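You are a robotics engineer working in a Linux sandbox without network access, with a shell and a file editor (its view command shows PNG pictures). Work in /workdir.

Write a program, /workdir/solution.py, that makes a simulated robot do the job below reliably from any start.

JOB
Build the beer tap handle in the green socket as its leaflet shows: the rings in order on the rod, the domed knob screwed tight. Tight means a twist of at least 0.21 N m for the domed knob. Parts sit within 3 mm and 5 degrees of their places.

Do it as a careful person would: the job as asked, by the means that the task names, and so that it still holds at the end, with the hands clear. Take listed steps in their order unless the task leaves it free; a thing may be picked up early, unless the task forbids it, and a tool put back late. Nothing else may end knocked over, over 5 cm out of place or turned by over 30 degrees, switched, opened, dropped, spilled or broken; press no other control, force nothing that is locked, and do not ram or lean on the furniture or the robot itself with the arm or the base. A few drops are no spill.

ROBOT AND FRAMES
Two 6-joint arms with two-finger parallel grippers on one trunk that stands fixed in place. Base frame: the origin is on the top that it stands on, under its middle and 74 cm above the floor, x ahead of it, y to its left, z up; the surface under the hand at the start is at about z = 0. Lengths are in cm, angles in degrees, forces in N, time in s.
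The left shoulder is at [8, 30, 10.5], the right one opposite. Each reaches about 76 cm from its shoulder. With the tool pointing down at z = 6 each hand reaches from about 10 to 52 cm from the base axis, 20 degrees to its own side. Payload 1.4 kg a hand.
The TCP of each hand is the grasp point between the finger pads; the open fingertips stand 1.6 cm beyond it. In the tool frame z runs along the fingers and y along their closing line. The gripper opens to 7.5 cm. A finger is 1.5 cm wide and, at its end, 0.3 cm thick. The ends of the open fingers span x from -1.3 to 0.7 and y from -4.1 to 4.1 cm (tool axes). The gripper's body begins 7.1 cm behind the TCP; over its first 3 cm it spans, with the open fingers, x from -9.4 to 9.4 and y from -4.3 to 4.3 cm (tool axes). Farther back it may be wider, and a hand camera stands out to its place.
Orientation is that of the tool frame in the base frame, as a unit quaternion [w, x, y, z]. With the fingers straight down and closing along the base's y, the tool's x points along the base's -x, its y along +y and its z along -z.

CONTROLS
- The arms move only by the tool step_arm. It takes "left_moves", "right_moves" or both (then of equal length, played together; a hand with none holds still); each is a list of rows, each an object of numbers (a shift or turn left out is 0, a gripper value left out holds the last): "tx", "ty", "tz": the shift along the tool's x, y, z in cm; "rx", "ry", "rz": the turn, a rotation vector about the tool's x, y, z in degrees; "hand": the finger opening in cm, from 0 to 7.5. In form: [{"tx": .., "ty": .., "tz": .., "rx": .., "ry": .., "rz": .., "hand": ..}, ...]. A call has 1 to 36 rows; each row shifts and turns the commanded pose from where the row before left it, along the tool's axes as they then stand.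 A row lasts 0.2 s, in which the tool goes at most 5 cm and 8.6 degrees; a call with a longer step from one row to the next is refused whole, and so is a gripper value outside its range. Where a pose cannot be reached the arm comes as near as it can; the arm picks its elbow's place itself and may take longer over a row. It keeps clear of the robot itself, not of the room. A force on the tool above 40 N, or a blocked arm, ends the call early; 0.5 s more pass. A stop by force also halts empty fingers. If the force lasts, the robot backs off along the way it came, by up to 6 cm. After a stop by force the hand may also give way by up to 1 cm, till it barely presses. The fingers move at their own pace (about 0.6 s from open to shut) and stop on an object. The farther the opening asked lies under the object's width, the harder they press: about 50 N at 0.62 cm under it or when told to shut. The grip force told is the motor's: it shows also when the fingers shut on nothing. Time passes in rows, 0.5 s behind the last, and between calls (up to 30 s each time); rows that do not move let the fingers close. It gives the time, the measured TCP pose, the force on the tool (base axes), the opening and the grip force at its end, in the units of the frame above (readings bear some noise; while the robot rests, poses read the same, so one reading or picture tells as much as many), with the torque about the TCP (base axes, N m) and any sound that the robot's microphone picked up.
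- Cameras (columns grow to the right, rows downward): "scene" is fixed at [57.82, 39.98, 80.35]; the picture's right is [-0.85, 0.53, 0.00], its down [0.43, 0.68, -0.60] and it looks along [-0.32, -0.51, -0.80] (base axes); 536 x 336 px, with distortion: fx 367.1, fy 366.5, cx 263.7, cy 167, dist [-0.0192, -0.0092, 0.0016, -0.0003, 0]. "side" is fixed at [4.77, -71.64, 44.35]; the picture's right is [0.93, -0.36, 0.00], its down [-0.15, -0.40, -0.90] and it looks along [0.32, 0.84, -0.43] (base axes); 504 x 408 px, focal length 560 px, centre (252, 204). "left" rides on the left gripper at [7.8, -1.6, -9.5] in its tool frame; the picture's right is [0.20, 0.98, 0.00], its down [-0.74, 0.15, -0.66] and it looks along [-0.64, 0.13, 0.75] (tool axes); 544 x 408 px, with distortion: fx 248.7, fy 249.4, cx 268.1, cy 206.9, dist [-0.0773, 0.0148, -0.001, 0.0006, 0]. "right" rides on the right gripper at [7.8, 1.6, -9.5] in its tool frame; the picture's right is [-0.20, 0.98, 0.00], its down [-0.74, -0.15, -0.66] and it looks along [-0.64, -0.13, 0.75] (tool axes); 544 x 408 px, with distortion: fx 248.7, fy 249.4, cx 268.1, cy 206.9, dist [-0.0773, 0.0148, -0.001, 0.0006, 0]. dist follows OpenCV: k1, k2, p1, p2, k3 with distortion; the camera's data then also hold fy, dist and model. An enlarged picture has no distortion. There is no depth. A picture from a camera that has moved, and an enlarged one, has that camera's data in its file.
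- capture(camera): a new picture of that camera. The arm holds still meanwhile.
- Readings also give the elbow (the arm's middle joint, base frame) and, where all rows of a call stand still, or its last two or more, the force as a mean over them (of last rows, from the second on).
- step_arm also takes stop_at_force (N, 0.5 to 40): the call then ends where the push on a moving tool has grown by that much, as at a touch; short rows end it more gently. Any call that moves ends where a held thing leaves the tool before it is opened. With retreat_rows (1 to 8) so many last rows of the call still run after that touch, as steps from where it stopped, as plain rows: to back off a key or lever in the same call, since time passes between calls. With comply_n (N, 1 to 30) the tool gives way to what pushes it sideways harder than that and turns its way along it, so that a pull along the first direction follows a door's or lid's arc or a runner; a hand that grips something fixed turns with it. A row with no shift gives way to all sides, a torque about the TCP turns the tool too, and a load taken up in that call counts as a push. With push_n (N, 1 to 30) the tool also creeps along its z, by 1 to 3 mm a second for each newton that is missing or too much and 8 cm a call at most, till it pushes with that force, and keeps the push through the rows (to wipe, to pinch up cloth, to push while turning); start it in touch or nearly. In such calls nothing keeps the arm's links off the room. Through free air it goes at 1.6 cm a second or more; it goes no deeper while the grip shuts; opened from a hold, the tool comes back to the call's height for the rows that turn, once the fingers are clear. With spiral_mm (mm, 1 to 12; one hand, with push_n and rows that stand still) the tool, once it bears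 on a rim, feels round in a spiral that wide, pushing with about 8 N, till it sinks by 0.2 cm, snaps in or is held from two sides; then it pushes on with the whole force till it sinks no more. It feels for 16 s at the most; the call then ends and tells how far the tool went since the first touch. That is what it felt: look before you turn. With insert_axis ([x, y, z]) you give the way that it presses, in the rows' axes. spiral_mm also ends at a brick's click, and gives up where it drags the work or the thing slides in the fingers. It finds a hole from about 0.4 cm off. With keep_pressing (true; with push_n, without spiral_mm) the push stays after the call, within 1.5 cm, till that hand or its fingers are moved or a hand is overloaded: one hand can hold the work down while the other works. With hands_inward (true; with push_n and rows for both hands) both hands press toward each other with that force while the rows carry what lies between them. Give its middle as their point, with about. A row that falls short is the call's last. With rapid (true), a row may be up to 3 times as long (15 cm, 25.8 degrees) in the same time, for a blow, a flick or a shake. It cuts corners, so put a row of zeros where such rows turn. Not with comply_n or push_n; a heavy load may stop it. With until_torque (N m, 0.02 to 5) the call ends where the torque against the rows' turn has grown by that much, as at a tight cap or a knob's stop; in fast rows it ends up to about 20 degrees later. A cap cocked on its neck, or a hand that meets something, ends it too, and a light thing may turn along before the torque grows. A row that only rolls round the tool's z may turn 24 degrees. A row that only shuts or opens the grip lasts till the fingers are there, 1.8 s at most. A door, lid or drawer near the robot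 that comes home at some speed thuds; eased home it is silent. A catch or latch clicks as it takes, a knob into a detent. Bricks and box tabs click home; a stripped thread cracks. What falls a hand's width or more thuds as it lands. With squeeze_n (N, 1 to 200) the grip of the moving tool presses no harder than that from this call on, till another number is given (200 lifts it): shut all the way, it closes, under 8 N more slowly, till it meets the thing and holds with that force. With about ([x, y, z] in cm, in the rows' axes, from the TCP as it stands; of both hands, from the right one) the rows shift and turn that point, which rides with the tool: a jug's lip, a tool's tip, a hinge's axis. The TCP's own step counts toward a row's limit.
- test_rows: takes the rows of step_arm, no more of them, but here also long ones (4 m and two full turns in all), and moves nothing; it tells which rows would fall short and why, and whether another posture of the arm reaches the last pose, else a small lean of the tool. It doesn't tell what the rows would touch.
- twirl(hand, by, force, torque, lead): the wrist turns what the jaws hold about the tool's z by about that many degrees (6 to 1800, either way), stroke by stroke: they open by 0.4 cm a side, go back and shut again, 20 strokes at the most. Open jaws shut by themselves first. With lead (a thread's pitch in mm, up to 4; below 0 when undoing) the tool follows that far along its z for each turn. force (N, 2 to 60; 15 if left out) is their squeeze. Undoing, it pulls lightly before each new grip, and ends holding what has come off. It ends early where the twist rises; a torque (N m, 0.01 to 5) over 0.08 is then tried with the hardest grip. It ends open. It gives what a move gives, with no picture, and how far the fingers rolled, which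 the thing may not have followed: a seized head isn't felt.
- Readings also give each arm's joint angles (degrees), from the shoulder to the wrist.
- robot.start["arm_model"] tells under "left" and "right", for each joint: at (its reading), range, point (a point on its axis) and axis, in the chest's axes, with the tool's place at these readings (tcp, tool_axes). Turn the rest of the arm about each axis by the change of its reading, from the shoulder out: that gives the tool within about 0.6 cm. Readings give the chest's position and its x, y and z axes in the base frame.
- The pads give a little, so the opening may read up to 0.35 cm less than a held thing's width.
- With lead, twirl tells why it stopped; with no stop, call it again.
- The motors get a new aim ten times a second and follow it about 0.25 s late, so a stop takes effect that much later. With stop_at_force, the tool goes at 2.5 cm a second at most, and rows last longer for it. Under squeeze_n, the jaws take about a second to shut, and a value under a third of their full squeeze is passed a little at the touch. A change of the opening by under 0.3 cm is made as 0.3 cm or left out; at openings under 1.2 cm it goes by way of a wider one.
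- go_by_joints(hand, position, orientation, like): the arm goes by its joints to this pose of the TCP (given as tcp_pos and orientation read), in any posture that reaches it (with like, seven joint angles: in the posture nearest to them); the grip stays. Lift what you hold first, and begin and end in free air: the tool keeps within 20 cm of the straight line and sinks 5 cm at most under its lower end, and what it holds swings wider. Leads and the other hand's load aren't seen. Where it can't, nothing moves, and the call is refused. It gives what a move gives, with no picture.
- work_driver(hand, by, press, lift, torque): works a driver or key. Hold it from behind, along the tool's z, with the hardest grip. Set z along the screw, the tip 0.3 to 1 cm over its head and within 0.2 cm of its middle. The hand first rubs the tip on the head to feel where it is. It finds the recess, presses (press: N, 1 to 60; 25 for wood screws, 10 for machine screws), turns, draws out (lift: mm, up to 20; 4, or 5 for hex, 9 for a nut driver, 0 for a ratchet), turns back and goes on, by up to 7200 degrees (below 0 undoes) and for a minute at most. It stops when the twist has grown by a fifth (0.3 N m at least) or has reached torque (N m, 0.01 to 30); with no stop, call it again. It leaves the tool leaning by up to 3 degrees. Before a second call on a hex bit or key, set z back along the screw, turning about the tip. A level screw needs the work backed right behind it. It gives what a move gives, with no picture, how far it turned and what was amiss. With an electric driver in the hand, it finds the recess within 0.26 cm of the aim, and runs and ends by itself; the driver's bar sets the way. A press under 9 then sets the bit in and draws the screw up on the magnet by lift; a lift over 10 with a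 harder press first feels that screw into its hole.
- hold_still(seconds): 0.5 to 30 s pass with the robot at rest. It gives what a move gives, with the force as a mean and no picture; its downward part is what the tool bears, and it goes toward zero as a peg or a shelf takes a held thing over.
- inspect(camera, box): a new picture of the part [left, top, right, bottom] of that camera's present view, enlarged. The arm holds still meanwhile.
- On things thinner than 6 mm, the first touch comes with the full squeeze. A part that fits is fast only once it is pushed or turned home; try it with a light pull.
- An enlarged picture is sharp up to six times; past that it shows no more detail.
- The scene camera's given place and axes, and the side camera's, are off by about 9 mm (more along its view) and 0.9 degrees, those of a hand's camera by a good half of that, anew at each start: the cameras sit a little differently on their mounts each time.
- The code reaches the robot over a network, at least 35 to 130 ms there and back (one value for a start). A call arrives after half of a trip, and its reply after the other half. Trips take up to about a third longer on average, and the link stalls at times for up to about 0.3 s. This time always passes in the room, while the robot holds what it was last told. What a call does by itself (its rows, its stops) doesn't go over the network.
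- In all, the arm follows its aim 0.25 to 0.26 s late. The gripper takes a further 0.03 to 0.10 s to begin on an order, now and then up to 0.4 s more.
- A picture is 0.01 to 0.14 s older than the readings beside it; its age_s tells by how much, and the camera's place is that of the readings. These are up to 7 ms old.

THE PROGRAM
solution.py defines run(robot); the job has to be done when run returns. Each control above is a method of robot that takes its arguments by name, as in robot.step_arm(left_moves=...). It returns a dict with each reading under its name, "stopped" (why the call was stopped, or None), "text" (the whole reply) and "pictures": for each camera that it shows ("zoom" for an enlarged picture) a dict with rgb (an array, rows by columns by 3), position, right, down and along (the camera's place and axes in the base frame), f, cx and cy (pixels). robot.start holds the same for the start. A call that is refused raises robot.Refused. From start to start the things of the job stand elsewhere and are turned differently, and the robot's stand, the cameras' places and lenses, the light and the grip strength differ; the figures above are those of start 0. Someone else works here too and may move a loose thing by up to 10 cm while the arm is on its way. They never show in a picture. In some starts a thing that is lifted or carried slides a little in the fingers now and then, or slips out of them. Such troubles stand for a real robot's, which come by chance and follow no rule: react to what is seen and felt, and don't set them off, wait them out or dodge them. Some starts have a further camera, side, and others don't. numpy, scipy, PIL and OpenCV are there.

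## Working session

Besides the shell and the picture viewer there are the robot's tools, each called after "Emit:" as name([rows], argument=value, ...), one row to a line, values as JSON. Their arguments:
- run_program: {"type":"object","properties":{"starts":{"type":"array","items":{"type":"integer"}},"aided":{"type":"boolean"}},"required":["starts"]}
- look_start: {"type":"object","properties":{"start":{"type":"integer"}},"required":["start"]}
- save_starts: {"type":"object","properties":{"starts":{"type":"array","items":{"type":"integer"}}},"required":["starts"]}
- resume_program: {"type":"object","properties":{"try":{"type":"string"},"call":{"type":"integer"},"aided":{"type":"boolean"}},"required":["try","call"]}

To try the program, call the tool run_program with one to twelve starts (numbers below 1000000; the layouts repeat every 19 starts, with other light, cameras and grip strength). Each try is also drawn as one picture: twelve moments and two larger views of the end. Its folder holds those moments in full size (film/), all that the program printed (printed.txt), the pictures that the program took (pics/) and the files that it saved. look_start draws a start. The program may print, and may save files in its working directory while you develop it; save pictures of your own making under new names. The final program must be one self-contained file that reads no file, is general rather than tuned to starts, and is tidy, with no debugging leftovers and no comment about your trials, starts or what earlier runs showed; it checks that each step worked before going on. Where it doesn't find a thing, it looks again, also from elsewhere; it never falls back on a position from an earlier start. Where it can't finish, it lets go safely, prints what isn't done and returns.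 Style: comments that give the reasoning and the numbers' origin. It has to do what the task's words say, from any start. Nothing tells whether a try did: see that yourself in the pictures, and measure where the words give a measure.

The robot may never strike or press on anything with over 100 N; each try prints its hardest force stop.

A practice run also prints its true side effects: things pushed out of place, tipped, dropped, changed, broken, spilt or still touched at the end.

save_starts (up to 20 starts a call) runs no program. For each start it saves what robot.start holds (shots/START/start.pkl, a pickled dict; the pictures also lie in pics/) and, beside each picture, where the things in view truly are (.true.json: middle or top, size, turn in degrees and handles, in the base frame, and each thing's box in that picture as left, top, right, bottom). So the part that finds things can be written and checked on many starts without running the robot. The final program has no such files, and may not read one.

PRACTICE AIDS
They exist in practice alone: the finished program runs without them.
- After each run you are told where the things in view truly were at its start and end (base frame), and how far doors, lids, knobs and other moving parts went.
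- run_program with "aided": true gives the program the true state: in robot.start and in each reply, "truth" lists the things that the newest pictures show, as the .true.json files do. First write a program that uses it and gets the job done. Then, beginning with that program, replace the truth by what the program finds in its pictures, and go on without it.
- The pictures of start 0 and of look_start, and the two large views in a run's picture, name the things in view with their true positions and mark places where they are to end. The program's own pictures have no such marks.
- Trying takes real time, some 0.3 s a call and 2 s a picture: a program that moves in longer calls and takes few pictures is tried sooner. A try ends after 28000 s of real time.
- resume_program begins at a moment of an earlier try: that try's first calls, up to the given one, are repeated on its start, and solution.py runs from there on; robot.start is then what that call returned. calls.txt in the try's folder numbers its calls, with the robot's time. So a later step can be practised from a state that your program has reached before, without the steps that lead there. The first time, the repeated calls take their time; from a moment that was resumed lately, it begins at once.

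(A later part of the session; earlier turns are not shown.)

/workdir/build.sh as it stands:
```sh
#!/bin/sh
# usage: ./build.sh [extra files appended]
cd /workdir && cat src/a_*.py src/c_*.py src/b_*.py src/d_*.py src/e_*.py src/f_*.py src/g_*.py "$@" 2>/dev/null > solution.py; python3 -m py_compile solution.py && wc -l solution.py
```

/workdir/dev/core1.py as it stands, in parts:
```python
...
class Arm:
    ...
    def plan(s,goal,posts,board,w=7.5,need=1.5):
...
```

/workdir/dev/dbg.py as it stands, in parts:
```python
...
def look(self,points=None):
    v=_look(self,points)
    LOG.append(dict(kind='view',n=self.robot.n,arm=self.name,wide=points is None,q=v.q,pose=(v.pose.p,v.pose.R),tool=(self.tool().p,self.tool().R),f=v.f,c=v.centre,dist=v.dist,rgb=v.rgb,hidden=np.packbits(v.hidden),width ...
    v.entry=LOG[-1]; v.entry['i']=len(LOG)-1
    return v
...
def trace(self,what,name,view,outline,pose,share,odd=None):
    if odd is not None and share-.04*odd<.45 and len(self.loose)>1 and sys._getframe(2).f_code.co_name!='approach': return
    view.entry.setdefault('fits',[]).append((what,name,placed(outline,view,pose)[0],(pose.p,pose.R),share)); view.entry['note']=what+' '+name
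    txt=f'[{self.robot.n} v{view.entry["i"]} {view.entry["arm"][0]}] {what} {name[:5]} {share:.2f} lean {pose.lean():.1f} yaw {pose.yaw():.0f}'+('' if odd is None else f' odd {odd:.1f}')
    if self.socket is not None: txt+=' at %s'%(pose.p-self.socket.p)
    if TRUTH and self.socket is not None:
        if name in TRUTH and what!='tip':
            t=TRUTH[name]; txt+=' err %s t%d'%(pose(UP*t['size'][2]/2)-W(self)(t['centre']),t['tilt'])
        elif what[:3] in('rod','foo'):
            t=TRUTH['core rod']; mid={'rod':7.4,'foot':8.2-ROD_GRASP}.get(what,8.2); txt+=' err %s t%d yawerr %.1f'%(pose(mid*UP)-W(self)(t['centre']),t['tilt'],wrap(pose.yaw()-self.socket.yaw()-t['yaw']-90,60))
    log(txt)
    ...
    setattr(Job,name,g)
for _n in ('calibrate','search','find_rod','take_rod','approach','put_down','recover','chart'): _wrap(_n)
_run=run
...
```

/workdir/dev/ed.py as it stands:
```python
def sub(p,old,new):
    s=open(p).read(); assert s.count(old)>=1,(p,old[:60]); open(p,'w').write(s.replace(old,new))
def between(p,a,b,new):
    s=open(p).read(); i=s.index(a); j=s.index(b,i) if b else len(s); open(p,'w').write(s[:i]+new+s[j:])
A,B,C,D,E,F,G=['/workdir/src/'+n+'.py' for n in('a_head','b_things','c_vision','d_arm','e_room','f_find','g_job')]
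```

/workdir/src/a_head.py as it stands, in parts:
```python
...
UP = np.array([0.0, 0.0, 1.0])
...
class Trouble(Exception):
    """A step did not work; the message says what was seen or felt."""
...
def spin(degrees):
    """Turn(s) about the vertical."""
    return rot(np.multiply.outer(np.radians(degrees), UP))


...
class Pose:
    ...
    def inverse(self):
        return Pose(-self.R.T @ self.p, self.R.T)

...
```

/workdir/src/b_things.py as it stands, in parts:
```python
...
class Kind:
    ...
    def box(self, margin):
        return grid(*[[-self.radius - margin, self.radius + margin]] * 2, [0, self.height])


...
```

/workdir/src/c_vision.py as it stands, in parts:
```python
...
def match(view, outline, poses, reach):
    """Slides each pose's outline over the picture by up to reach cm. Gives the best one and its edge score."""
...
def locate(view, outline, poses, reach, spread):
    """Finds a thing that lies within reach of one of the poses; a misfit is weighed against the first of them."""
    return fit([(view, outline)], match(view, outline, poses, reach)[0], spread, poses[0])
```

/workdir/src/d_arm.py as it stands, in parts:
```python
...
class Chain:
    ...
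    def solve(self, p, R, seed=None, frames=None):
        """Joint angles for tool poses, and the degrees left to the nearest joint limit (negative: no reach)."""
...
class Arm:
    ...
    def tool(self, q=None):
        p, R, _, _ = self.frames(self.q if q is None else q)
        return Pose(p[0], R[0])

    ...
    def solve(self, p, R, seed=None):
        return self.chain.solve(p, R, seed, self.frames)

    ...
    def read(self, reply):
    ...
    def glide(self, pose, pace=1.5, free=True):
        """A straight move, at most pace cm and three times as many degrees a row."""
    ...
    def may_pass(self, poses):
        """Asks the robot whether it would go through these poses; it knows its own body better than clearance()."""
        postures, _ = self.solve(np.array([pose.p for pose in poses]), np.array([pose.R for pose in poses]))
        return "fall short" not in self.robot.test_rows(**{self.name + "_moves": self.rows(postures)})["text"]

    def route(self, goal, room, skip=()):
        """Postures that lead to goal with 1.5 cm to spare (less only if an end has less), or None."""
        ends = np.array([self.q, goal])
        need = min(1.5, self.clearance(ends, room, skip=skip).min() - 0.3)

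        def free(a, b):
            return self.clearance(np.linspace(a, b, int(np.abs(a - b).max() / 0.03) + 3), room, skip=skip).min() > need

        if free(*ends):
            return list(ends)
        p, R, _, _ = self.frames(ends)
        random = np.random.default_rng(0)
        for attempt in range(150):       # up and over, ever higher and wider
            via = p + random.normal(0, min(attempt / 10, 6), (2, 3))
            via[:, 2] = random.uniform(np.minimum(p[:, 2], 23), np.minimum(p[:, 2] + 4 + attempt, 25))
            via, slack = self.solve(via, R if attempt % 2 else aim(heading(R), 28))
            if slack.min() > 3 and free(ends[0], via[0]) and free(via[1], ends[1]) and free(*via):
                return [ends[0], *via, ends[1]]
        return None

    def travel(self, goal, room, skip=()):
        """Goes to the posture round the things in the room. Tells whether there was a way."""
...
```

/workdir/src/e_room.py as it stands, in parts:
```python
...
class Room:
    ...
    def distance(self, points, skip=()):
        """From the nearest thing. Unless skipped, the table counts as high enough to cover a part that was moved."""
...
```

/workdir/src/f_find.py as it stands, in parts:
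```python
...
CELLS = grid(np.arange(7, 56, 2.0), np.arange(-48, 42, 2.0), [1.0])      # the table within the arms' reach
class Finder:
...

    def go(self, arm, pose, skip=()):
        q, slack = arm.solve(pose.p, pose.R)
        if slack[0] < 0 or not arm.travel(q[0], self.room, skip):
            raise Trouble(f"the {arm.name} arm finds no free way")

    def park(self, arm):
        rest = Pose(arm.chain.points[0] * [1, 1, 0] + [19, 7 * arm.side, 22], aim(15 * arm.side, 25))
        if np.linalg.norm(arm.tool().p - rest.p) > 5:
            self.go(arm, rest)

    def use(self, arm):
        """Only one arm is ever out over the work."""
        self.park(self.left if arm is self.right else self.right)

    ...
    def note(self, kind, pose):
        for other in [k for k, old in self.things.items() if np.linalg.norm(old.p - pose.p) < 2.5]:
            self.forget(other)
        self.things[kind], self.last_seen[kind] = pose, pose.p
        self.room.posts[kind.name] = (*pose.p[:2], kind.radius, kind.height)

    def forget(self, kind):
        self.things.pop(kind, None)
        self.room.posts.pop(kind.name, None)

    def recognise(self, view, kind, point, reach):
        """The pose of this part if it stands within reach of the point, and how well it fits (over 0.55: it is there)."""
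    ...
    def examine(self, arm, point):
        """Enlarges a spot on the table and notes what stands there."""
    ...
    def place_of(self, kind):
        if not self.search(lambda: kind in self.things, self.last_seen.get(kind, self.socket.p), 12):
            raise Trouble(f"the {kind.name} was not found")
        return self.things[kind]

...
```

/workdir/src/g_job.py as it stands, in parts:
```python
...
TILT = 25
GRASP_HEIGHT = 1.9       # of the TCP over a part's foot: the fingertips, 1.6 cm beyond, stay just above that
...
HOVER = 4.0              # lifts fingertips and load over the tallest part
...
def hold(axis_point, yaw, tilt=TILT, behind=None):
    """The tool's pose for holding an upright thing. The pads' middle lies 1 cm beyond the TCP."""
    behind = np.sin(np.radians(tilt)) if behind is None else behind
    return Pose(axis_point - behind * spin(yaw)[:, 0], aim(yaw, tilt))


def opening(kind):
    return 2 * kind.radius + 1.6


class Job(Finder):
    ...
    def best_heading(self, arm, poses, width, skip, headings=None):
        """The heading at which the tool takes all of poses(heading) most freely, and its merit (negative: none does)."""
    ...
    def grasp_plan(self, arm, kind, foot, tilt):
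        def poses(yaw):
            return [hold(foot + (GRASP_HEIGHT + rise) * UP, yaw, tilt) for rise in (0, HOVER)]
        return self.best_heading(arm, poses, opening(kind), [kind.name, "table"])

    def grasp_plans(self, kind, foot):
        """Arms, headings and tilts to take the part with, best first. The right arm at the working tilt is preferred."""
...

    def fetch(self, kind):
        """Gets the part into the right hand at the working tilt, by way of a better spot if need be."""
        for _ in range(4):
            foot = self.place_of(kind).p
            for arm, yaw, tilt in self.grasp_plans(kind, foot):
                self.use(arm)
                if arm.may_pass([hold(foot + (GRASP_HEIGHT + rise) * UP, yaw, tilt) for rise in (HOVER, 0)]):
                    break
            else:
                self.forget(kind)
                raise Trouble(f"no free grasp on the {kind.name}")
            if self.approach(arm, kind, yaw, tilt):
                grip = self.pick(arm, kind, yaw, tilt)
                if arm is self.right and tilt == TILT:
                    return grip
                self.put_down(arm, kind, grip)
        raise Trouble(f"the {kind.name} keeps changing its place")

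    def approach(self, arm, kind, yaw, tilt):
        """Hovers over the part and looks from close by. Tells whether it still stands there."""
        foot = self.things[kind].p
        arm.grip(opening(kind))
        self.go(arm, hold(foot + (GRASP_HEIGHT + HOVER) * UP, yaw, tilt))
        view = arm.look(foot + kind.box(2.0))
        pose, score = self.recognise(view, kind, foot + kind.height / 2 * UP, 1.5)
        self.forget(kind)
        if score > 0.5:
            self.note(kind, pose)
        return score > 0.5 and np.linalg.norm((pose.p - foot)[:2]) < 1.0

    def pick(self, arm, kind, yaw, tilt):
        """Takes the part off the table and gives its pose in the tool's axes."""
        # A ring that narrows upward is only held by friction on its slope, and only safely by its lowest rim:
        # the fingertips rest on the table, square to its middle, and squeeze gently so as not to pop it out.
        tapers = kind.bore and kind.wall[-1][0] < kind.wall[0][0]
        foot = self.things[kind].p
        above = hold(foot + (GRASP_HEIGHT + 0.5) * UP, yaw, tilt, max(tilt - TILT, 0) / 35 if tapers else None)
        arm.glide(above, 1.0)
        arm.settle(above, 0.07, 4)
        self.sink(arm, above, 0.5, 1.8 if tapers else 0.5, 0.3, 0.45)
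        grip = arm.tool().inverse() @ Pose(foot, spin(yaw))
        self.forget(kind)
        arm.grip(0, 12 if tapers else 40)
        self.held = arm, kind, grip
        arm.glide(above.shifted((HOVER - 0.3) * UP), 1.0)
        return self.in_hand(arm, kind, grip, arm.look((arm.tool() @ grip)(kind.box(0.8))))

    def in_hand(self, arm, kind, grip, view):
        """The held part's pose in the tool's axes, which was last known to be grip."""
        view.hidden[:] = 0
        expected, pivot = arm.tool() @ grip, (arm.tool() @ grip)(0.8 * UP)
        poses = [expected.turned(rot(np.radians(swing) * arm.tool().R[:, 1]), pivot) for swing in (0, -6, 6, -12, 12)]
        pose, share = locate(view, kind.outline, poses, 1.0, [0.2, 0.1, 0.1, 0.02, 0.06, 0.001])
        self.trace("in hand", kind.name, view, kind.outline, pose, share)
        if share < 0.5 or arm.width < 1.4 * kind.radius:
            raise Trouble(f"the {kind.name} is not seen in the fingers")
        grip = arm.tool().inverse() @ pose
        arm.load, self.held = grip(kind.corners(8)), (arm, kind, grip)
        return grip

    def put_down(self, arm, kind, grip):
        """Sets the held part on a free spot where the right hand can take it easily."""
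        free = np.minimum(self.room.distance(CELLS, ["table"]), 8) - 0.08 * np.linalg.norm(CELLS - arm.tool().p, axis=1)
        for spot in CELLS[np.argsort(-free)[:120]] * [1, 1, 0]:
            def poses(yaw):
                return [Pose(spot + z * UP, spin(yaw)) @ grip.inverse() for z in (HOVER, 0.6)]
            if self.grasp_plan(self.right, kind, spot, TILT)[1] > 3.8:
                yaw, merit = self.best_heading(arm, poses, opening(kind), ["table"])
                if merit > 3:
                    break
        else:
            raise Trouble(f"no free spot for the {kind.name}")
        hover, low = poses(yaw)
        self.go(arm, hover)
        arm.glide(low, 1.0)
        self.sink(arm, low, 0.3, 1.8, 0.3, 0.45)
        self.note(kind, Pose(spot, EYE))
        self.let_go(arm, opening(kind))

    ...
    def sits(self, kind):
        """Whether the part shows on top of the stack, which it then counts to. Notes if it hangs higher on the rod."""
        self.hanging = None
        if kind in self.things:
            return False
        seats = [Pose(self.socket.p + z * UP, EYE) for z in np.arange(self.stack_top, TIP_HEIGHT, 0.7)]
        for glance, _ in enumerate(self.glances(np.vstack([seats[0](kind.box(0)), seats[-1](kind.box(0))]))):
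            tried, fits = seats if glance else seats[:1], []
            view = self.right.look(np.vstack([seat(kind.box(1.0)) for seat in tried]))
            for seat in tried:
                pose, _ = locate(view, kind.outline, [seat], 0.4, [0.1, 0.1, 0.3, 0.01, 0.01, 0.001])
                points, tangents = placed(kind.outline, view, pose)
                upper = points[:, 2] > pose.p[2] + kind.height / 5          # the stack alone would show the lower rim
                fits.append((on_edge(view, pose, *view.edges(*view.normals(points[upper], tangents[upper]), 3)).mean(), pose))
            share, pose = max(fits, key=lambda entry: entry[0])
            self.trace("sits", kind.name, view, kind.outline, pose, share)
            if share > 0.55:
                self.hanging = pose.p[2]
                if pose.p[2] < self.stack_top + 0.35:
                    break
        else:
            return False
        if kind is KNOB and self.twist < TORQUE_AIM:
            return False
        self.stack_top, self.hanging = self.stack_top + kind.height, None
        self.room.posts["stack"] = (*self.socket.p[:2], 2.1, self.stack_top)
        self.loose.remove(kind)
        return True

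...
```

```bash
cd /workdir && python3 - <<'E'
exec(open('dev/ed.py').read())
sub(C,"match(view, outline, poses, reach)[0], spread, poses[0])","match(view, outline, poses, reach)[0], spread, poses[0], (18, 14, 10, 8, 6, 4, 3, 2, 2))")
sub(G,'''            if share > 0.55:
                self.hanging''','''            if share > 0.46:
                self.hanging''')
sub(G,"for swing in (0, -6, 6, -12, 12)]","for swing in (0, -5, 5, -10, 10, -15, 15, -20, 20)]")
sub(G,"[0.2, 0.1, 0.1, 0.02, 0.06, 0.001])","[0.2, 0.1, 0.15, 0.02, 0.1, 0.001])")
sub(G,"if share < 0.5 or arm.width < 1.4 * kind.radius:","if share < 0.45 or arm.width < 1.4 * kind.radius:")
# route: also pull the way in towards the shoulder
between(D,'        for attempt in range(150):','            via, slack =','''        for attempt in range(200):       # up and over, ever higher and wider, and at times drawn in towards the shoulder
            via = p + random.normal(0, min(attempt / 10, 6), (2, 3))
            via += (self.chain.points[0] - via) * random.uniform(0, 0.4, (2, 1)) * (attempt % 3 == 2)
            via[:, 2] = random.uniform(np.minimum(p[:, 2], 23), np.minimum(p[:, 2] + 4 + attempt, 25))
''')
between(F,'    def go(self','    def park','''    def reach(self, arm, pose, skip=()):
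        """Goes to the pose if there is a free way, and tells whether there was."""
        q, slack = arm.solve(pose.p, pose.R)
        return slack[0] >= 0 and arm.travel(q[0], self.room, skip)

    def go(self, arm, pose, skip=()):
        if not self.reach(arm, pose, skip):
            raise Trouble(f"the {arm.name} arm finds no free way")

''')
between(G,'    def fetch(','    def pick(','''    def fetch(self, kind):
        """Gets the part into the right hand at the working tilt, by way of a better spot if need be."""
        for _ in range(5):
            foot = self.place_of(kind).p
            arm, yaw, tilt = self.approach(kind, foot)
            view = arm.look(foot + kind.box(2.0))          # it may have been moved since it was last seen
            pose, score = self.recognise(view, kind, foot + kind.height / 2 * UP, 1.5)
            self.forget(kind)
            if score > 0.5:
                self.note(kind, pose)
                if np.linalg.norm((pose.p - foot)[:2]) < 1.0:
                    grip = self.pick(arm, kind, yaw, tilt)
                    if arm is self.right and tilt == TILT:
                        return grip
                    self.put_down(arm, kind, grip)
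        raise Trouble(f"the {kind.name} keeps changing its place")

    def approach(self, kind, foot):
        """Hovers over the part by the best plan that has a free way, and gives that plan."""
        for arm, yaw, tilt in self.grasp_plans(kind, foot):
            hover, grasp = (hold(foot + (GRASP_HEIGHT + rise) * UP, yaw, tilt) for rise in (HOVER, 0))
            self.use(arm)
            arm.grip(opening(kind))
            if arm.may_pass([hover, grasp]) and self.reach(arm, hover):
                return arm, yaw, tilt
        self.forget(kind)
        raise Trouble(f"no free grasp on the {kind.name}")

''')
between(G,'    def put_down(','        arm.glide(low, 1.0)','''    def put_down(self, arm, kind, grip):
        """Sets the held part on a free spot where the right hand can take it easily."""
        spots = CELLS[np.linalg.norm(CELLS - self.right.chain.points[0], axis=1) > 23]     # nearer, the arm is in its own way
        free = np.minimum(self.room.distance(spots, ["table"]), 8) - 0.08 * np.linalg.norm(spots - arm.tool().p, axis=1)
        for spot in spots[np.argsort(-free - self.random.uniform(0, 0.5, len(free)))[:150]] * [1, 1, 0]:
            def poses(yaw):
                return [Pose(spot + z * UP, spin(yaw)) @ grip.inverse() for z in (HOVER, 0.6)]
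            if self.grasp_plan(self.right, kind, spot, TILT)[1] > 3.8:
                yaw, merit = self.best_heading(arm, poses, opening(kind), ["table"])
                hover, low = poses(yaw)
                if merit > 3 and self.reach(arm, hover):
                    break
        else:
            raise Trouble(f"no free spot for the {kind.name}")
''')
s=open('dev/dbg.py').read()
s=s.replace("sys._getframe(2).f_code.co_name!='approach'","sys._getframe(2).f_code.co_name!='fetch'").replace("'approach','put_down'","'pick','put_down'")
open('dev/dbg.py','w').write(s)
E
sed -n '/def put_down/,/def over_tip/p' src/g_job.py; ./build.sh dev/dbg.py
```

```text
    def put_down(self, arm, kind, grip):
        """Sets the held part on a free spot where the right hand can take it easily."""
        spots = CELLS[np.linalg.norm(CELLS - self.right.chain.points[0], axis=1) > 23]     # nearer, the arm is in its own way
        free = np.minimum(self.room.distance(spots, ["table"]), 8) - 0.08 * np.linalg.norm(spots - arm.tool().p, axis=1)
        for spot in spots[np.argsort(-free - self.random.uniform(0, 0.5, len(free)))[:150]] * [1, 1, 0]:
            def poses(yaw):
                return [Pose(spot + z * UP, spin(yaw)) @ grip.inverse() for z in (HOVER, 0.6)]
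            if self.grasp_plan(self.right, kind, spot, TILT)[1] > 3.8:
                yaw, merit = self.best_heading(arm, poses, opening(kind), ["table"])
                hover, low = poses(yaw)
                if merit > 3 and self.reach(arm, hover):
                    break
        else:
            raise Trouble(f"no free spot for the {kind.name}")
        arm.glide(low, 1.0)
        self.sink(arm, low, 0.3, 1.8, 0.3, 0.45)
        self.note(kind, Pose(spot, EYE))
        self.let_go(arm, opening(kind))

    # -- the rings

    def over_tip(self, kind, grip, yaw):
1681 solution.py
```

```bash
cd /workdir && python3 - <<'E'
exec(open('dev/ed.py').read())
sub(G,'''                if merit > 3 and self.reach(arm, hover):
                    break
''','''                if merit > 3 and self.reach(arm, hover):
                    self.examine(arm, spot + UP)           # someone may have put a part there
                    if self.room.distance(spot[None] + UP, ["table"])[0] > kind.radius + 1:
                        break
''')
E
./build.sh dev/dbg.py
```

```text
1683 solution.py
```

Emit:
run_program(starts=[44,55,57,60,62,63,65,74], aided=true)

```text
start 44: the program ran to its end; ended at 785 s after 580 calls; force stops 0; side effects: none; picture: runs/025_start44/film.png
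truly, at the start (base frame, cm): core rod middle [38.0, -22.0, 8.6], turned -70.0 degrees; brown foot ring middle [26.1, 5.8, 1.1], turned -169.0 degrees; pale ring middle [26.7, -28.9, 0.8], turned -130.0 degrees; red cone ring middle [40.0, 6.0, 1.2], turned -96.0 degrees; black ring middle [13.8, -23.0, 0.8], turned -142.0 degrees; label barrel middle [26.6, 13.2, 1.5], turned -22.0 degrees; oak shoulder ring middle [38.8, -3.6, 0.8], turned -115.0 degrees; domed knob middle [18.1, -10.3, 1.6], turned 63.0 degrees; wide green sleeve middle [36.5, 24.0, 3.8], turned 90.0 degrees; red sleeve middle [29.5, 33.0, 3.8], turned 90.0 degrees; black thumb nut middle [32.5, 46.0, 12.5], turned -90.0 degrees; clamp washer middle [32.5, 46.0, 10.7], turned 90.0 degrees; worn sleeve middle [32.5, 46.0, 6.2], turned 90.0 degrees; leaflet middle [57.3, -14.2, 13.3], turned -88.0 degrees; leaflet middle [56.9, 46.0, 13.3], turned -90.0 degrees; pale slat middle [16.9, -45.5, 2.3], turned 0.0 degrees
truly, at the end (base frame, cm): core rod middle [32.5, -10.0, 9.2], turned -33.0 degrees; brown foot ring middle [32.5, -10.0, 5.1], turned 160.0 degrees; pale ring middle [32.5, -10.0, 7.0], turned -76.0 degrees; red cone ring middle [32.5, -10.0, 9.0], turned -110.0 degrees; black ring middle [32.5, -10.0, 10.9], turned -45.0 degrees; label barrel middle [32.5, -10.0, 13.2], turned -50.0 degrees; oak shoulder ring middle [32.5, -10.0, 15.5], turned -105.0 degrees; domed knob middle [32.5, -10.0, 17.9], turned 43.0 degrees; black thumb nut middle [32.5, 46.0, 12.5], turned -90.0 degrees; clamp washer middle [32.5, 46.0, 10.7], turned 90.0 degrees; red sleeve middle [29.5, 33.0, 3.8], turned 90.0 degrees; worn sleeve middle [32.5, 46.0, 6.2], turned 90.0 degrees; pale slat middle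 [16.9, -45.5, 2.3], turned 0.0 degrees; pale slat middle [16.9, -49.8, 2.3], turned 0.0 degrees; wide green sleeve middle [36.5, 24.0, 3.8], turned 90.0 degrees; pale slat middle [16.9, -54.0, 2.3], turned 0.0 degrees
[575 778s] The knob is tight: 0.41 N m, where 0.21 are asked.
[579 782s] The tap handle is built. cpu 20

start 55: the program ran to its end; ended at 795 s after 628 calls; force stops 0; side effects: none; picture: runs/025_start55/film.png
truly, at the start (base frame, cm): core rod middle [28.0, -22.0, 8.6], turned -70.0 degrees; brown foot ring middle [18.6, -27.3, 1.1], turned 32.0 degrees; pale ring middle [18.8, -20.6, 0.8], turned 148.0 degrees; red cone ring middle [15.6, 8.6, 1.2], turned -76.0 degrees; black ring middle [27.9, -32.0, 0.8], turned -74.0 degrees; label barrel middle [17.8, 1.0, 1.5], turned -15.0 degrees; oak shoulder ring middle [11.9, -6.3, 0.8], turned -94.0 degrees; domed knob middle [25.8, 7.9, 1.6], turned 9.0 degrees; wide green sleeve middle [26.5, 24.0, 3.8], turned 90.0 degrees; red sleeve middle [19.5, 33.0, 3.8], turned 90.0 degrees; black thumb nut middle [22.5, 46.0, 12.5], turned -90.0 degrees; clamp washer middle [22.5, 46.0, 10.7], turned 90.0 degrees; worn sleeve middle [22.5, 46.0, 6.2], turned 90.0 degrees; leaflet middle [46.9, 46.0, 13.3], turned -90.0 degrees; leaflet middle [47.4, -13.5, 13.3], turned -90.0 degrees; pale slat middle [6.9, -45.6, 2.3], turned 0.0 degrees
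truly, at the end (base frame, cm): core rod middle [22.5, -10.0, 9.2], turned -93.0 degrees; brown foot ring middle [22.6, -10.0, 5.1], turned -139.0 degrees; pale ring middle [22.5, -10.0, 7.0], turned 168.0 degrees; red cone ring middle [22.6, -10.0, 9.0], turned -48.0 degrees; black ring middle [22.6, -10.0, 10.9], turned 43.0 degrees; label barrel middle [22.6, -10.0, 13.2], turned 7.0 degrees; oak shoulder ring middle [22.5, -10.0, 15.5], turned -108.0 degrees; domed knob middle [22.5, -10.0, 17.9], turned -11.0 degrees; black thumb nut middle [22.5, 46.0, 12.5], turned -90.0 degrees; clamp washer middle [22.5, 46.0, 10.7], turned 90.0 degrees; red sleeve middle [19.5, 33.0, 3.8], turned 90.0 degrees; worn sleeve middle [22.5, 46.0, 6.2], turned 90.0 degrees; wide green sleeve middle [26.5, 24.0, 3.8], turned 90.0 degrees; handle peg middle [24.0, -58.3, 3.2], turned -90.0 degrees; pale slat middle [6.9, -45.6, 2.3], turned 0.0 degrees; pale slat middle [6.9, -49.8, 2.3], turned 0.0 degrees
[623 788s] The knob is tight: 0.35 N m, where 0.21 are asked.
[627 791s] The tap handle is built. cpu 22

start 57: the program ran to its end; ended at 162 s after 142 calls; force stops 0; side effects: none; picture: runs/025_start57/film.png
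truly, at the start (base frame, cm): core rod middle [43.0, -17.0, 8.6], turned -70.0 degrees; brown foot ring middle [47.5, 15.1, 1.1], turned -168.0 degrees; pale ring middle [30.0, -23.8, 0.8], turned 115.0 degrees; red cone ring middle [34.4, -16.8, 1.2], turned 39.0 degrees; black ring middle [37.5, 13.4, 0.8], turned 108.0 degrees; label barrel middle [45.2, 6.8, 1.5], turned 135.0 degrees; oak shoulder ring middle [33.5, 5.3, 0.8], turned -136.0 degrees; domed knob middle [46.0, 20.6, 1.6], turned -18.0 degrees; wide green sleeve middle [41.5, 29.0, 3.8], turned 90.0 degrees; red sleeve middle [34.5, 38.0, 3.8], turned 90.0 degrees; black thumb nut middle [37.5, 51.0, 12.5], turned -90.0 degrees; clamp washer middle [37.5, 51.0, 10.7], turned 90.0 degrees; worn sleeve middle [37.5, 51.0, 6.2], turned 90.0 degrees; pale slat middle [21.9, -40.6, 2.3], turned 0.0 degrees; handle peg middle [39.0, -53.3, 3.2], turned -90.0 degrees; pale slat middle [21.9, -44.8, 2.3], turned 0.0 degrees
truly, at the end (base frame, cm): core rod middle [43.0, -16.9, 8.6], turned -54.0 degrees; brown foot ring middle [47.5, 15.1, 1.1], turned -168.0 degrees; pale ring middle [30.0, -23.8, 0.8], turned 115.0 degrees; red cone ring middle [34.4, -16.8, 1.2], turned 39.0 degrees; black ring middle [37.5, 13.4, 0.8], turned 108.0 degrees; label barrel middle [45.2, 6.8, 1.5], turned 135.0 degrees; oak shoulder ring middle [33.5, 5.3, 0.8], turned -136.0 degrees; domed knob middle [46.0, 20.6, 1.6], turned -18.0 degrees; pale slat middle [21.9, -40.6, 2.3], turned 0.0 degrees; pale slat middle [21.9, -44.8, 2.3], turned 0.0 degrees; red sleeve middle [34.5, 38.0, 3.8], turned 90.0 degrees; black thumb nut middle [37.5, 51.0, 12.5], turned -90.0 degrees; pale slat middle [21.9, -49.0, 2.3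], turned 0.0 degrees; clamp washer middle [37.5, 51.0, 10.7], turned 90.0 degrees; pale slat middle [21.9, -53.2, 2.3], turned 0.0 degrees; worn sleeve middle [37.5, 51.0, 6.2], turned 90.0 degrees
[93 112s] Trouble with the core rod: no free way to hold the rod over the socket.
[97 116s] Trouble with the core rod: no free way to hold the rod over the socket.
[101 119s] Trouble with the core rod: no free way to hold the rod over the socket.
[105 123s] Trouble with the core rod: no free way to hold the rod over the socket.
[109 127s] Trouble with the core rod: no free way to hold the rod over the socket.
[113 131s] Trouble with the core rod: no free way to hold the rod over the socket.
[117 135s] Giving up: the core rod did not get to its place in 6 tries. Not done: core rod, brown foot ring, pale ring, red cone ring, black ring, label barrel, oak shoulder ring, domed knob. cpu 10

start 60: the program ran to its end; ended at 900 s after 677 calls; force stops 0; side effects: none; picture: runs/025_start60/film.png
truly, at the start (base frame, cm): core rod middle [43.6, -28.4, 8.6], turned -72.0 degrees; brown foot ring middle [36.5, 10.4, 1.1], turned 117.0 degrees; pale ring middle [48.1, -27.7, 0.8], turned 58.0 degrees; red cone ring middle [23.7, -15.5, 1.2], turned -166.0 degrees; black ring middle [27.8, -30.9, 0.8], turned -57.0 degrees; label barrel middle [30.5, -20.0, 1.5], turned 6.0 degrees; oak shoulder ring middle [40.3, -40.8, 0.8], turned 4.0 degrees; domed knob middle [47.8, -14.3, 1.6], turned -174.0 degrees; red sleeve middle [34.5, 28.0, 3.8], turned 90.0 degrees; black thumb nut middle [37.5, 41.0, 12.5], turned -90.0 degrees; clamp washer middle [37.5, 41.0, 10.7], turned 90.0 degrees; worn sleeve middle [37.5, 41.0, 6.2], turned 90.0 degrees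; wide green sleeve middle [41.5, 19.0, 3.8], turned 90.0 degrees; leaflet middle [61.9, 41.0, 13.3], turned -90.0 degrees; pale slat middle [21.9, -50.6, 2.3], turned 0.0 degrees; leaflet middle [62.9, -6.6, 13.3], turned -89.0 degrees
truly, at the end (base frame, cm): core rod middle [37.5, -15.0, 9.2], turned -33.0 degrees; brown foot ring middle [37.4, -15.0, 5.1], turned 85.0 degrees; pale ring middle [37.5, -15.0, 7.0], turned 84.0 degrees; red cone ring middle [37.5, -15.0, 9.0], turned 176.0 degrees; black ring middle [37.5, -15.0, 10.9], turned -22.0 degrees; label barrel middle [37.5, -15.0, 13.2], turned -11.0 degrees; oak shoulder ring middle [37.5, -15.0, 15.5], turned 51.0 degrees; domed knob middle [37.5, -15.0, 17.9], turned 141.0 degrees; black thumb nut middle [37.5, 41.0, 12.5], turned -90.0 degrees; clamp washer middle [37.5, 41.0, 10.7], turned 90.0 degrees; worn sleeve middle [37.5, 41.0, 6.2], turned 90.0 degrees; red sleeve middle [34.5, 28.0, 3.8], turned 90.0 degrees; pale slat middle [21.9, -50.6, 2.3], turned 0.0 degrees; pale slat middle [21.9, -54.8, 2.3], turned 0.0 degrees; pale slat middle [21.9, -59.0, 2.3], turned 0.0 degrees; wide green sleeve middle [41.5, 19.0, 3.8], turned 90.0 degrees
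[346 390s] Trouble with the oak shoulder ring: the right arm stopped short: stopped in row 3 (right hand): the held thing left the tool; the commanded pose is now the measured one.
[381 434s] Trouble with the oak shoulder ring: the right arm stopped short: stopped in row 4 (right hand): the held thing left the tool; the commanded pose is now the measured one.
[412 472s] Trouble with the oak shoulder ring: the right arm stopped short: stopped in row 4 (right hand): the held thing left the tool; the commanded pose is now the measured one.
[672 894s] The knob is tight: 0.40 N m, where 0.21 are asked.
[676 897s] The tap handle is built. cpu 25

start 62: the program ran to its end; ended at 797 s after 599 calls; force stops 0; side effects: none; picture: runs/025_start62/film.png
truly, at the start (base frame, cm): core rod middle [42.8, -27.0, 8.6], turned -74.0 degrees; brown foot ring middle [14.1, -23.7, 1.1], turned -120.0 degrees; pale ring middle [39.8, -34.9, 0.8], turned 119.0 degrees; red cone ring middle [47.6, -2.6, 1.2], turned 55.0 degrees; black ring middle [22.0, -20.2, 0.8], turned -109.0 degrees; label barrel middle [32.0, 0.5, 1.5], turned 171.0 degrees; oak shoulder ring middle [48.3, -29.1, 0.8], turned -97.0 degrees; domed knob middle [47.3, -17.3, 1.6], turned -35.0 degrees; red sleeve middle [34.5, 28.0, 3.8], turned 90.0 degrees; black thumb nut middle [37.5, 41.0, 12.5], turned -90.0 degrees; clamp washer middle [37.5, 41.0, 10.7], turned 90.0 degrees; worn sleeve middle [37.5, 41.0, 6.2], turned 90.0 degrees; wide green sleeve middle [41.5, 19.0, 3.8], turned 90.0 degrees; leaflet middle [61.9, 41.0, 13.3], turned -90.0 degrees; leaflet middle [62.4, -17.5, 13.3], turned -90.0 degrees; pale slat middle [21.9, -50.6, 2.3], turned 0.0 degrees
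truly, at the end (base frame, cm): core rod middle [37.5, -15.0, 9.2], turned -33.0 degrees; brown foot ring middle [37.5, -15.0, 5.1], turned -133.0 degrees; pale ring middle [37.4, -15.0, 7.0], turned 157.0 degrees; red cone ring middle [37.5, -15.0, 9.0], turned 58.0 degrees; black ring middle [37.5, -15.0, 10.9], turned -93.0 degrees; label barrel middle [37.5, -15.0, 13.2], turned 141.0 degrees; oak shoulder ring middle [37.4, -15.0, 15.5], turned -61.0 degrees; domed knob middle [37.5, -15.0, 17.9], turned -67.0 degrees; black thumb nut middle [37.5, 41.0, 12.5], turned -90.0 degrees; clamp washer middle [37.5, 41.0, 10.7], turned 90.0 degrees; red sleeve middle [34.5, 28.0, 3.8], turned 90.0 degrees; pale slat middle [21.9, -50.6, 2.3], turned 0.0 degrees; pale slat middle [21.9, -54.8, 2.3], turned 0.0 degrees; wide green sleeve middle [41.5, 19.0, 3.8], turned 90.0 degrees; pale slat middle [21.9, -59.0, 2.3], turned 0.0 degrees; pale slat middle [21.9, -63.2, 2.3], turned 0.0 degrees
[594 791s] The knob is tight: 0.41 N m, where 0.21 are asked.
[598 794s] The tap handle is built. cpu 21

start 63: the program ran to its end; ended at 813 s after 589 calls; force stops 0; side effects: none; picture: runs/025_start63/film.png
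truly, at the start (base frame, cm): core rod middle [38.0, -22.0, 8.6], turned -70.0 degrees; brown foot ring middle [26.1, 5.8, 1.1], turned -169.0 degrees; pale ring middle [26.7, -28.9, 0.8], turned -130.0 degrees; red cone ring middle [40.0, 6.0, 1.2], turned -96.0 degrees; black ring middle [13.8, -23.0, 0.8], turned -142.0 degrees; label barrel middle [26.6, 13.2, 1.5], turned -22.0 degrees; oak shoulder ring middle [38.8, -3.6, 0.8], turned -115.0 degrees; domed knob middle [18.1, -10.3, 1.6], turned 63.0 degrees; wide green sleeve middle [36.5, 24.0, 3.8], turned 90.0 degrees; red sleeve middle [29.5, 33.0, 3.8], turned 90.0 degrees; black thumb nut middle [32.5, 46.0, 12.5], turned -90.0 degrees; clamp washer middle [32.5, 46.0, 10.7], turned 90.0 degrees; worn sleeve middle [32.5, 46.0, 6.2], turned 90.0 degrees; leaflet middle [57.3, -14.2, 13.3], turned -88.0 degrees; leaflet middle [56.9, 46.0, 13.3], turned -90.0 degrees; pale slat middle [16.9, -45.5, 2.3], turned 0.0 degrees
truly, at the end (base frame, cm): core rod middle [32.5, -10.0, 9.2], turned -33.0 degrees; brown foot ring middle [32.4, -10.0, 5.1], turned 166.0 degrees; pale ring middle [32.5, -10.0, 7.0], turned -75.0 degrees; red cone ring middle [32.4, -10.0, 9.0], turned -108.0 degrees; black ring middle [32.5, -10.0, 10.9], turned -13.0 degrees; label barrel middle [32.5, -10.0, 13.2], turned -51.0 degrees; oak shoulder ring middle [32.5, -10.0, 15.5], turned -104.0 degrees; domed knob middle [32.5, -10.0, 17.9], turned 45.0 degrees; black thumb nut middle [32.5, 46.0, 12.5], turned -90.0 degrees; clamp washer middle [32.5, 46.0, 10.7], turned 90.0 degrees; red sleeve middle [29.5, 33.0, 3.8], turned 90.0 degrees; pale slat middle [16.9, -45.5, 2.3], turned 0.0 degrees; pale slat middle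 [16.9, -49.8, 2.3], turned 0.0 degrees; wide green sleeve middle [36.5, 24.0, 3.8], turned 90.0 degrees; pale slat middle [16.9, -54.0, 2.3], turned 0.0 degrees; pale slat middle [16.9, -58.2, 2.3], turned 0.0 degrees
[584 805s] The knob is tight: 0.39 N m, where 0.21 are asked.
[588 809s] The tap handle is built. cpu 18

start 65: the program ran to its end; ended at 788 s after 585 calls; force stops 0; side effects: none; picture: runs/025_start65/film.png
truly, at the start (base frame, cm): core rod middle [38.0, -22.0, 8.6], turned -70.0 degrees; brown foot ring middle [30.5, -19.9, 1.1], turned -110.0 degrees; pale ring middle [17.2, -18.9, 0.8], turned 57.0 degrees; red cone ring middle [48.1, 12.4, 1.2], turned 92.0 degrees; black ring middle [28.3, -30.2, 0.8], turned -145.0 degrees; label barrel middle [17.9, 3.9, 1.5], turned -54.0 degrees; oak shoulder ring middle [17.0, -9.3, 0.8], turned 127.0 degrees; domed knob middle [32.2, 7.3, 1.6], turned 6.0 degrees; wide green sleeve middle [36.5, 24.0, 3.8], turned 90.0 degrees; red sleeve middle [29.5, 33.0, 3.8], turned 90.0 degrees; clamp washer middle [32.5, 46.0, 10.7], turned 90.0 degrees; black thumb nut middle [32.5, 46.0, 12.5], turned -90.0 degrees; worn sleeve middle [32.5, 46.0, 6.2], turned 90.0 degrees; leaflet middle [55.9, -15.7, 13.3], turned -93.0 degrees; leaflet middle [56.9, 46.0, 13.3], turned -90.0 degrees; pale slat middle [16.9, -45.5, 2.3], turned 0.0 degrees
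truly, at the end (base frame, cm): core rod middle [32.5, -10.0, 9.2], turned -33.0 degrees; brown foot ring middle [32.5, -10.0, 5.1], turned -103.0 degrees; pale ring middle [32.5, -10.0, 7.0], turned 95.0 degrees; red cone ring middle [32.5, -10.0, 9.0], turned -30.0 degrees; black ring middle [32.5, -10.0, 10.9], turned -96.0 degrees; label barrel middle [32.5, -10.0, 13.2], turned -93.0 degrees; oak shoulder ring middle [32.4, -10.0, 15.5], turned 101.0 degrees; domed knob middle [32.5, -10.0, 17.9], turned -13.0 degrees; black thumb nut middle [32.5, 46.0, 12.5], turned -90.0 degrees; clamp washer middle [32.5, 46.0, 10.7], turned 90.0 degrees; red sleeve middle [29.5, 33.0, 3.8], turned 90.0 degrees; worn sleeve middle [32.5, 46.0, 6.2], turned 90.0 degrees; pale slat middle [16.9, -45.5, 2.3], turned 0.0 degrees; pale slat middle [16.9, -49.8, 2.3], turned 0.0 degrees; wide green sleeve middle [36.5, 24.0, 3.8], turned 90.0 degrees; pale slat middle [16.9, -54.0, 2.3], turned 0.0 degrees
[580 780s] The knob is tight: 0.36 N m, where 0.21 are asked.
[584 784s] The tap handle is built. cpu 17

start 74: the program ran to its end; ended at 723 s after 552 calls; force stops 0; side effects: none; picture: runs/025_start74/film.png
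truly, at the start (base frame, cm): core rod middle [28.0, -22.0, 8.6], turned -70.0 degrees; brown foot ring middle [18.6, -27.3, 1.1], turned 32.0 degrees; pale ring middle [18.8, -20.6, 0.8], turned 148.0 degrees; red cone ring middle [15.6, 8.6, 1.2], turned -76.0 degrees; black ring middle [27.9, -32.0, 0.8], turned -74.0 degrees; label barrel middle [17.8, 1.0, 1.5], turned -15.0 degrees; oak shoulder ring middle [11.9, -6.3, 0.8], turned -94.0 degrees; domed knob middle [25.8, 7.9, 1.6], turned 9.0 degrees; wide green sleeve middle [26.5, 24.0, 3.8], turned 90.0 degrees; red sleeve middle [19.5, 33.0, 3.8], turned 90.0 degrees; black thumb nut middle [22.5, 46.0, 12.5], turned -90.0 degrees; clamp washer middle [22.5, 46.0, 10.7], turned 90.0 degrees; worn sleeve middle [22.5, 46.0, 6.2], turned 90.0 degrees; leaflet middle [46.9, 46.0, 13.3], turned -90.0 degrees; leaflet middle [47.4, -13.5, 13.3], turned -90.0 degrees; pale slat middle [6.9, -45.6, 2.3], turned 0.0 degrees
truly, at the end (base frame, cm): core rod middle [22.5, -10.0, 9.2], turned -93.0 degrees; brown foot ring middle [22.5, -10.0, 5.1], turned 61.0 degrees; pale ring middle [22.5, -10.0, 7.0], turned 109.0 degrees; red cone ring middle [22.5, -10.0, 9.0], turned -104.0 degrees; black ring middle [22.5, -10.0, 10.9], turned -4.0 degrees; label barrel middle [22.5, -10.0, 13.2], turned -37.0 degrees; oak shoulder ring middle [22.5, -10.0, 15.5], turned -112.0 degrees; domed knob middle [22.5, -10.0, 17.9], turned -18.0 degrees; black thumb nut middle [22.5, 46.0, 12.5], turned -90.0 degrees; clamp washer middle [22.5, 46.0, 10.7], turned 90.0 degrees; worn sleeve middle [22.5, 46.0, 6.2], turned 90.0 degrees; red sleeve middle [19.5, 33.0, 3.8], turned 90.0 degrees; wide green sleeve middle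 [26.5, 24.0, 3.8], turned 90.0 degrees; handle peg middle [24.0, -58.3, 3.2], turned -90.0 degrees; leaflet middle [46.9, 46.0, 13.3], turned -90.0 degrees; pale slat middle [6.9, -45.6, 2.3], turned 0.0 degrees
[547 716s] The knob is tight: 0.46 N m, where 0.21 are asked.
[551 720s] The tap handle is built. cpu 17
```

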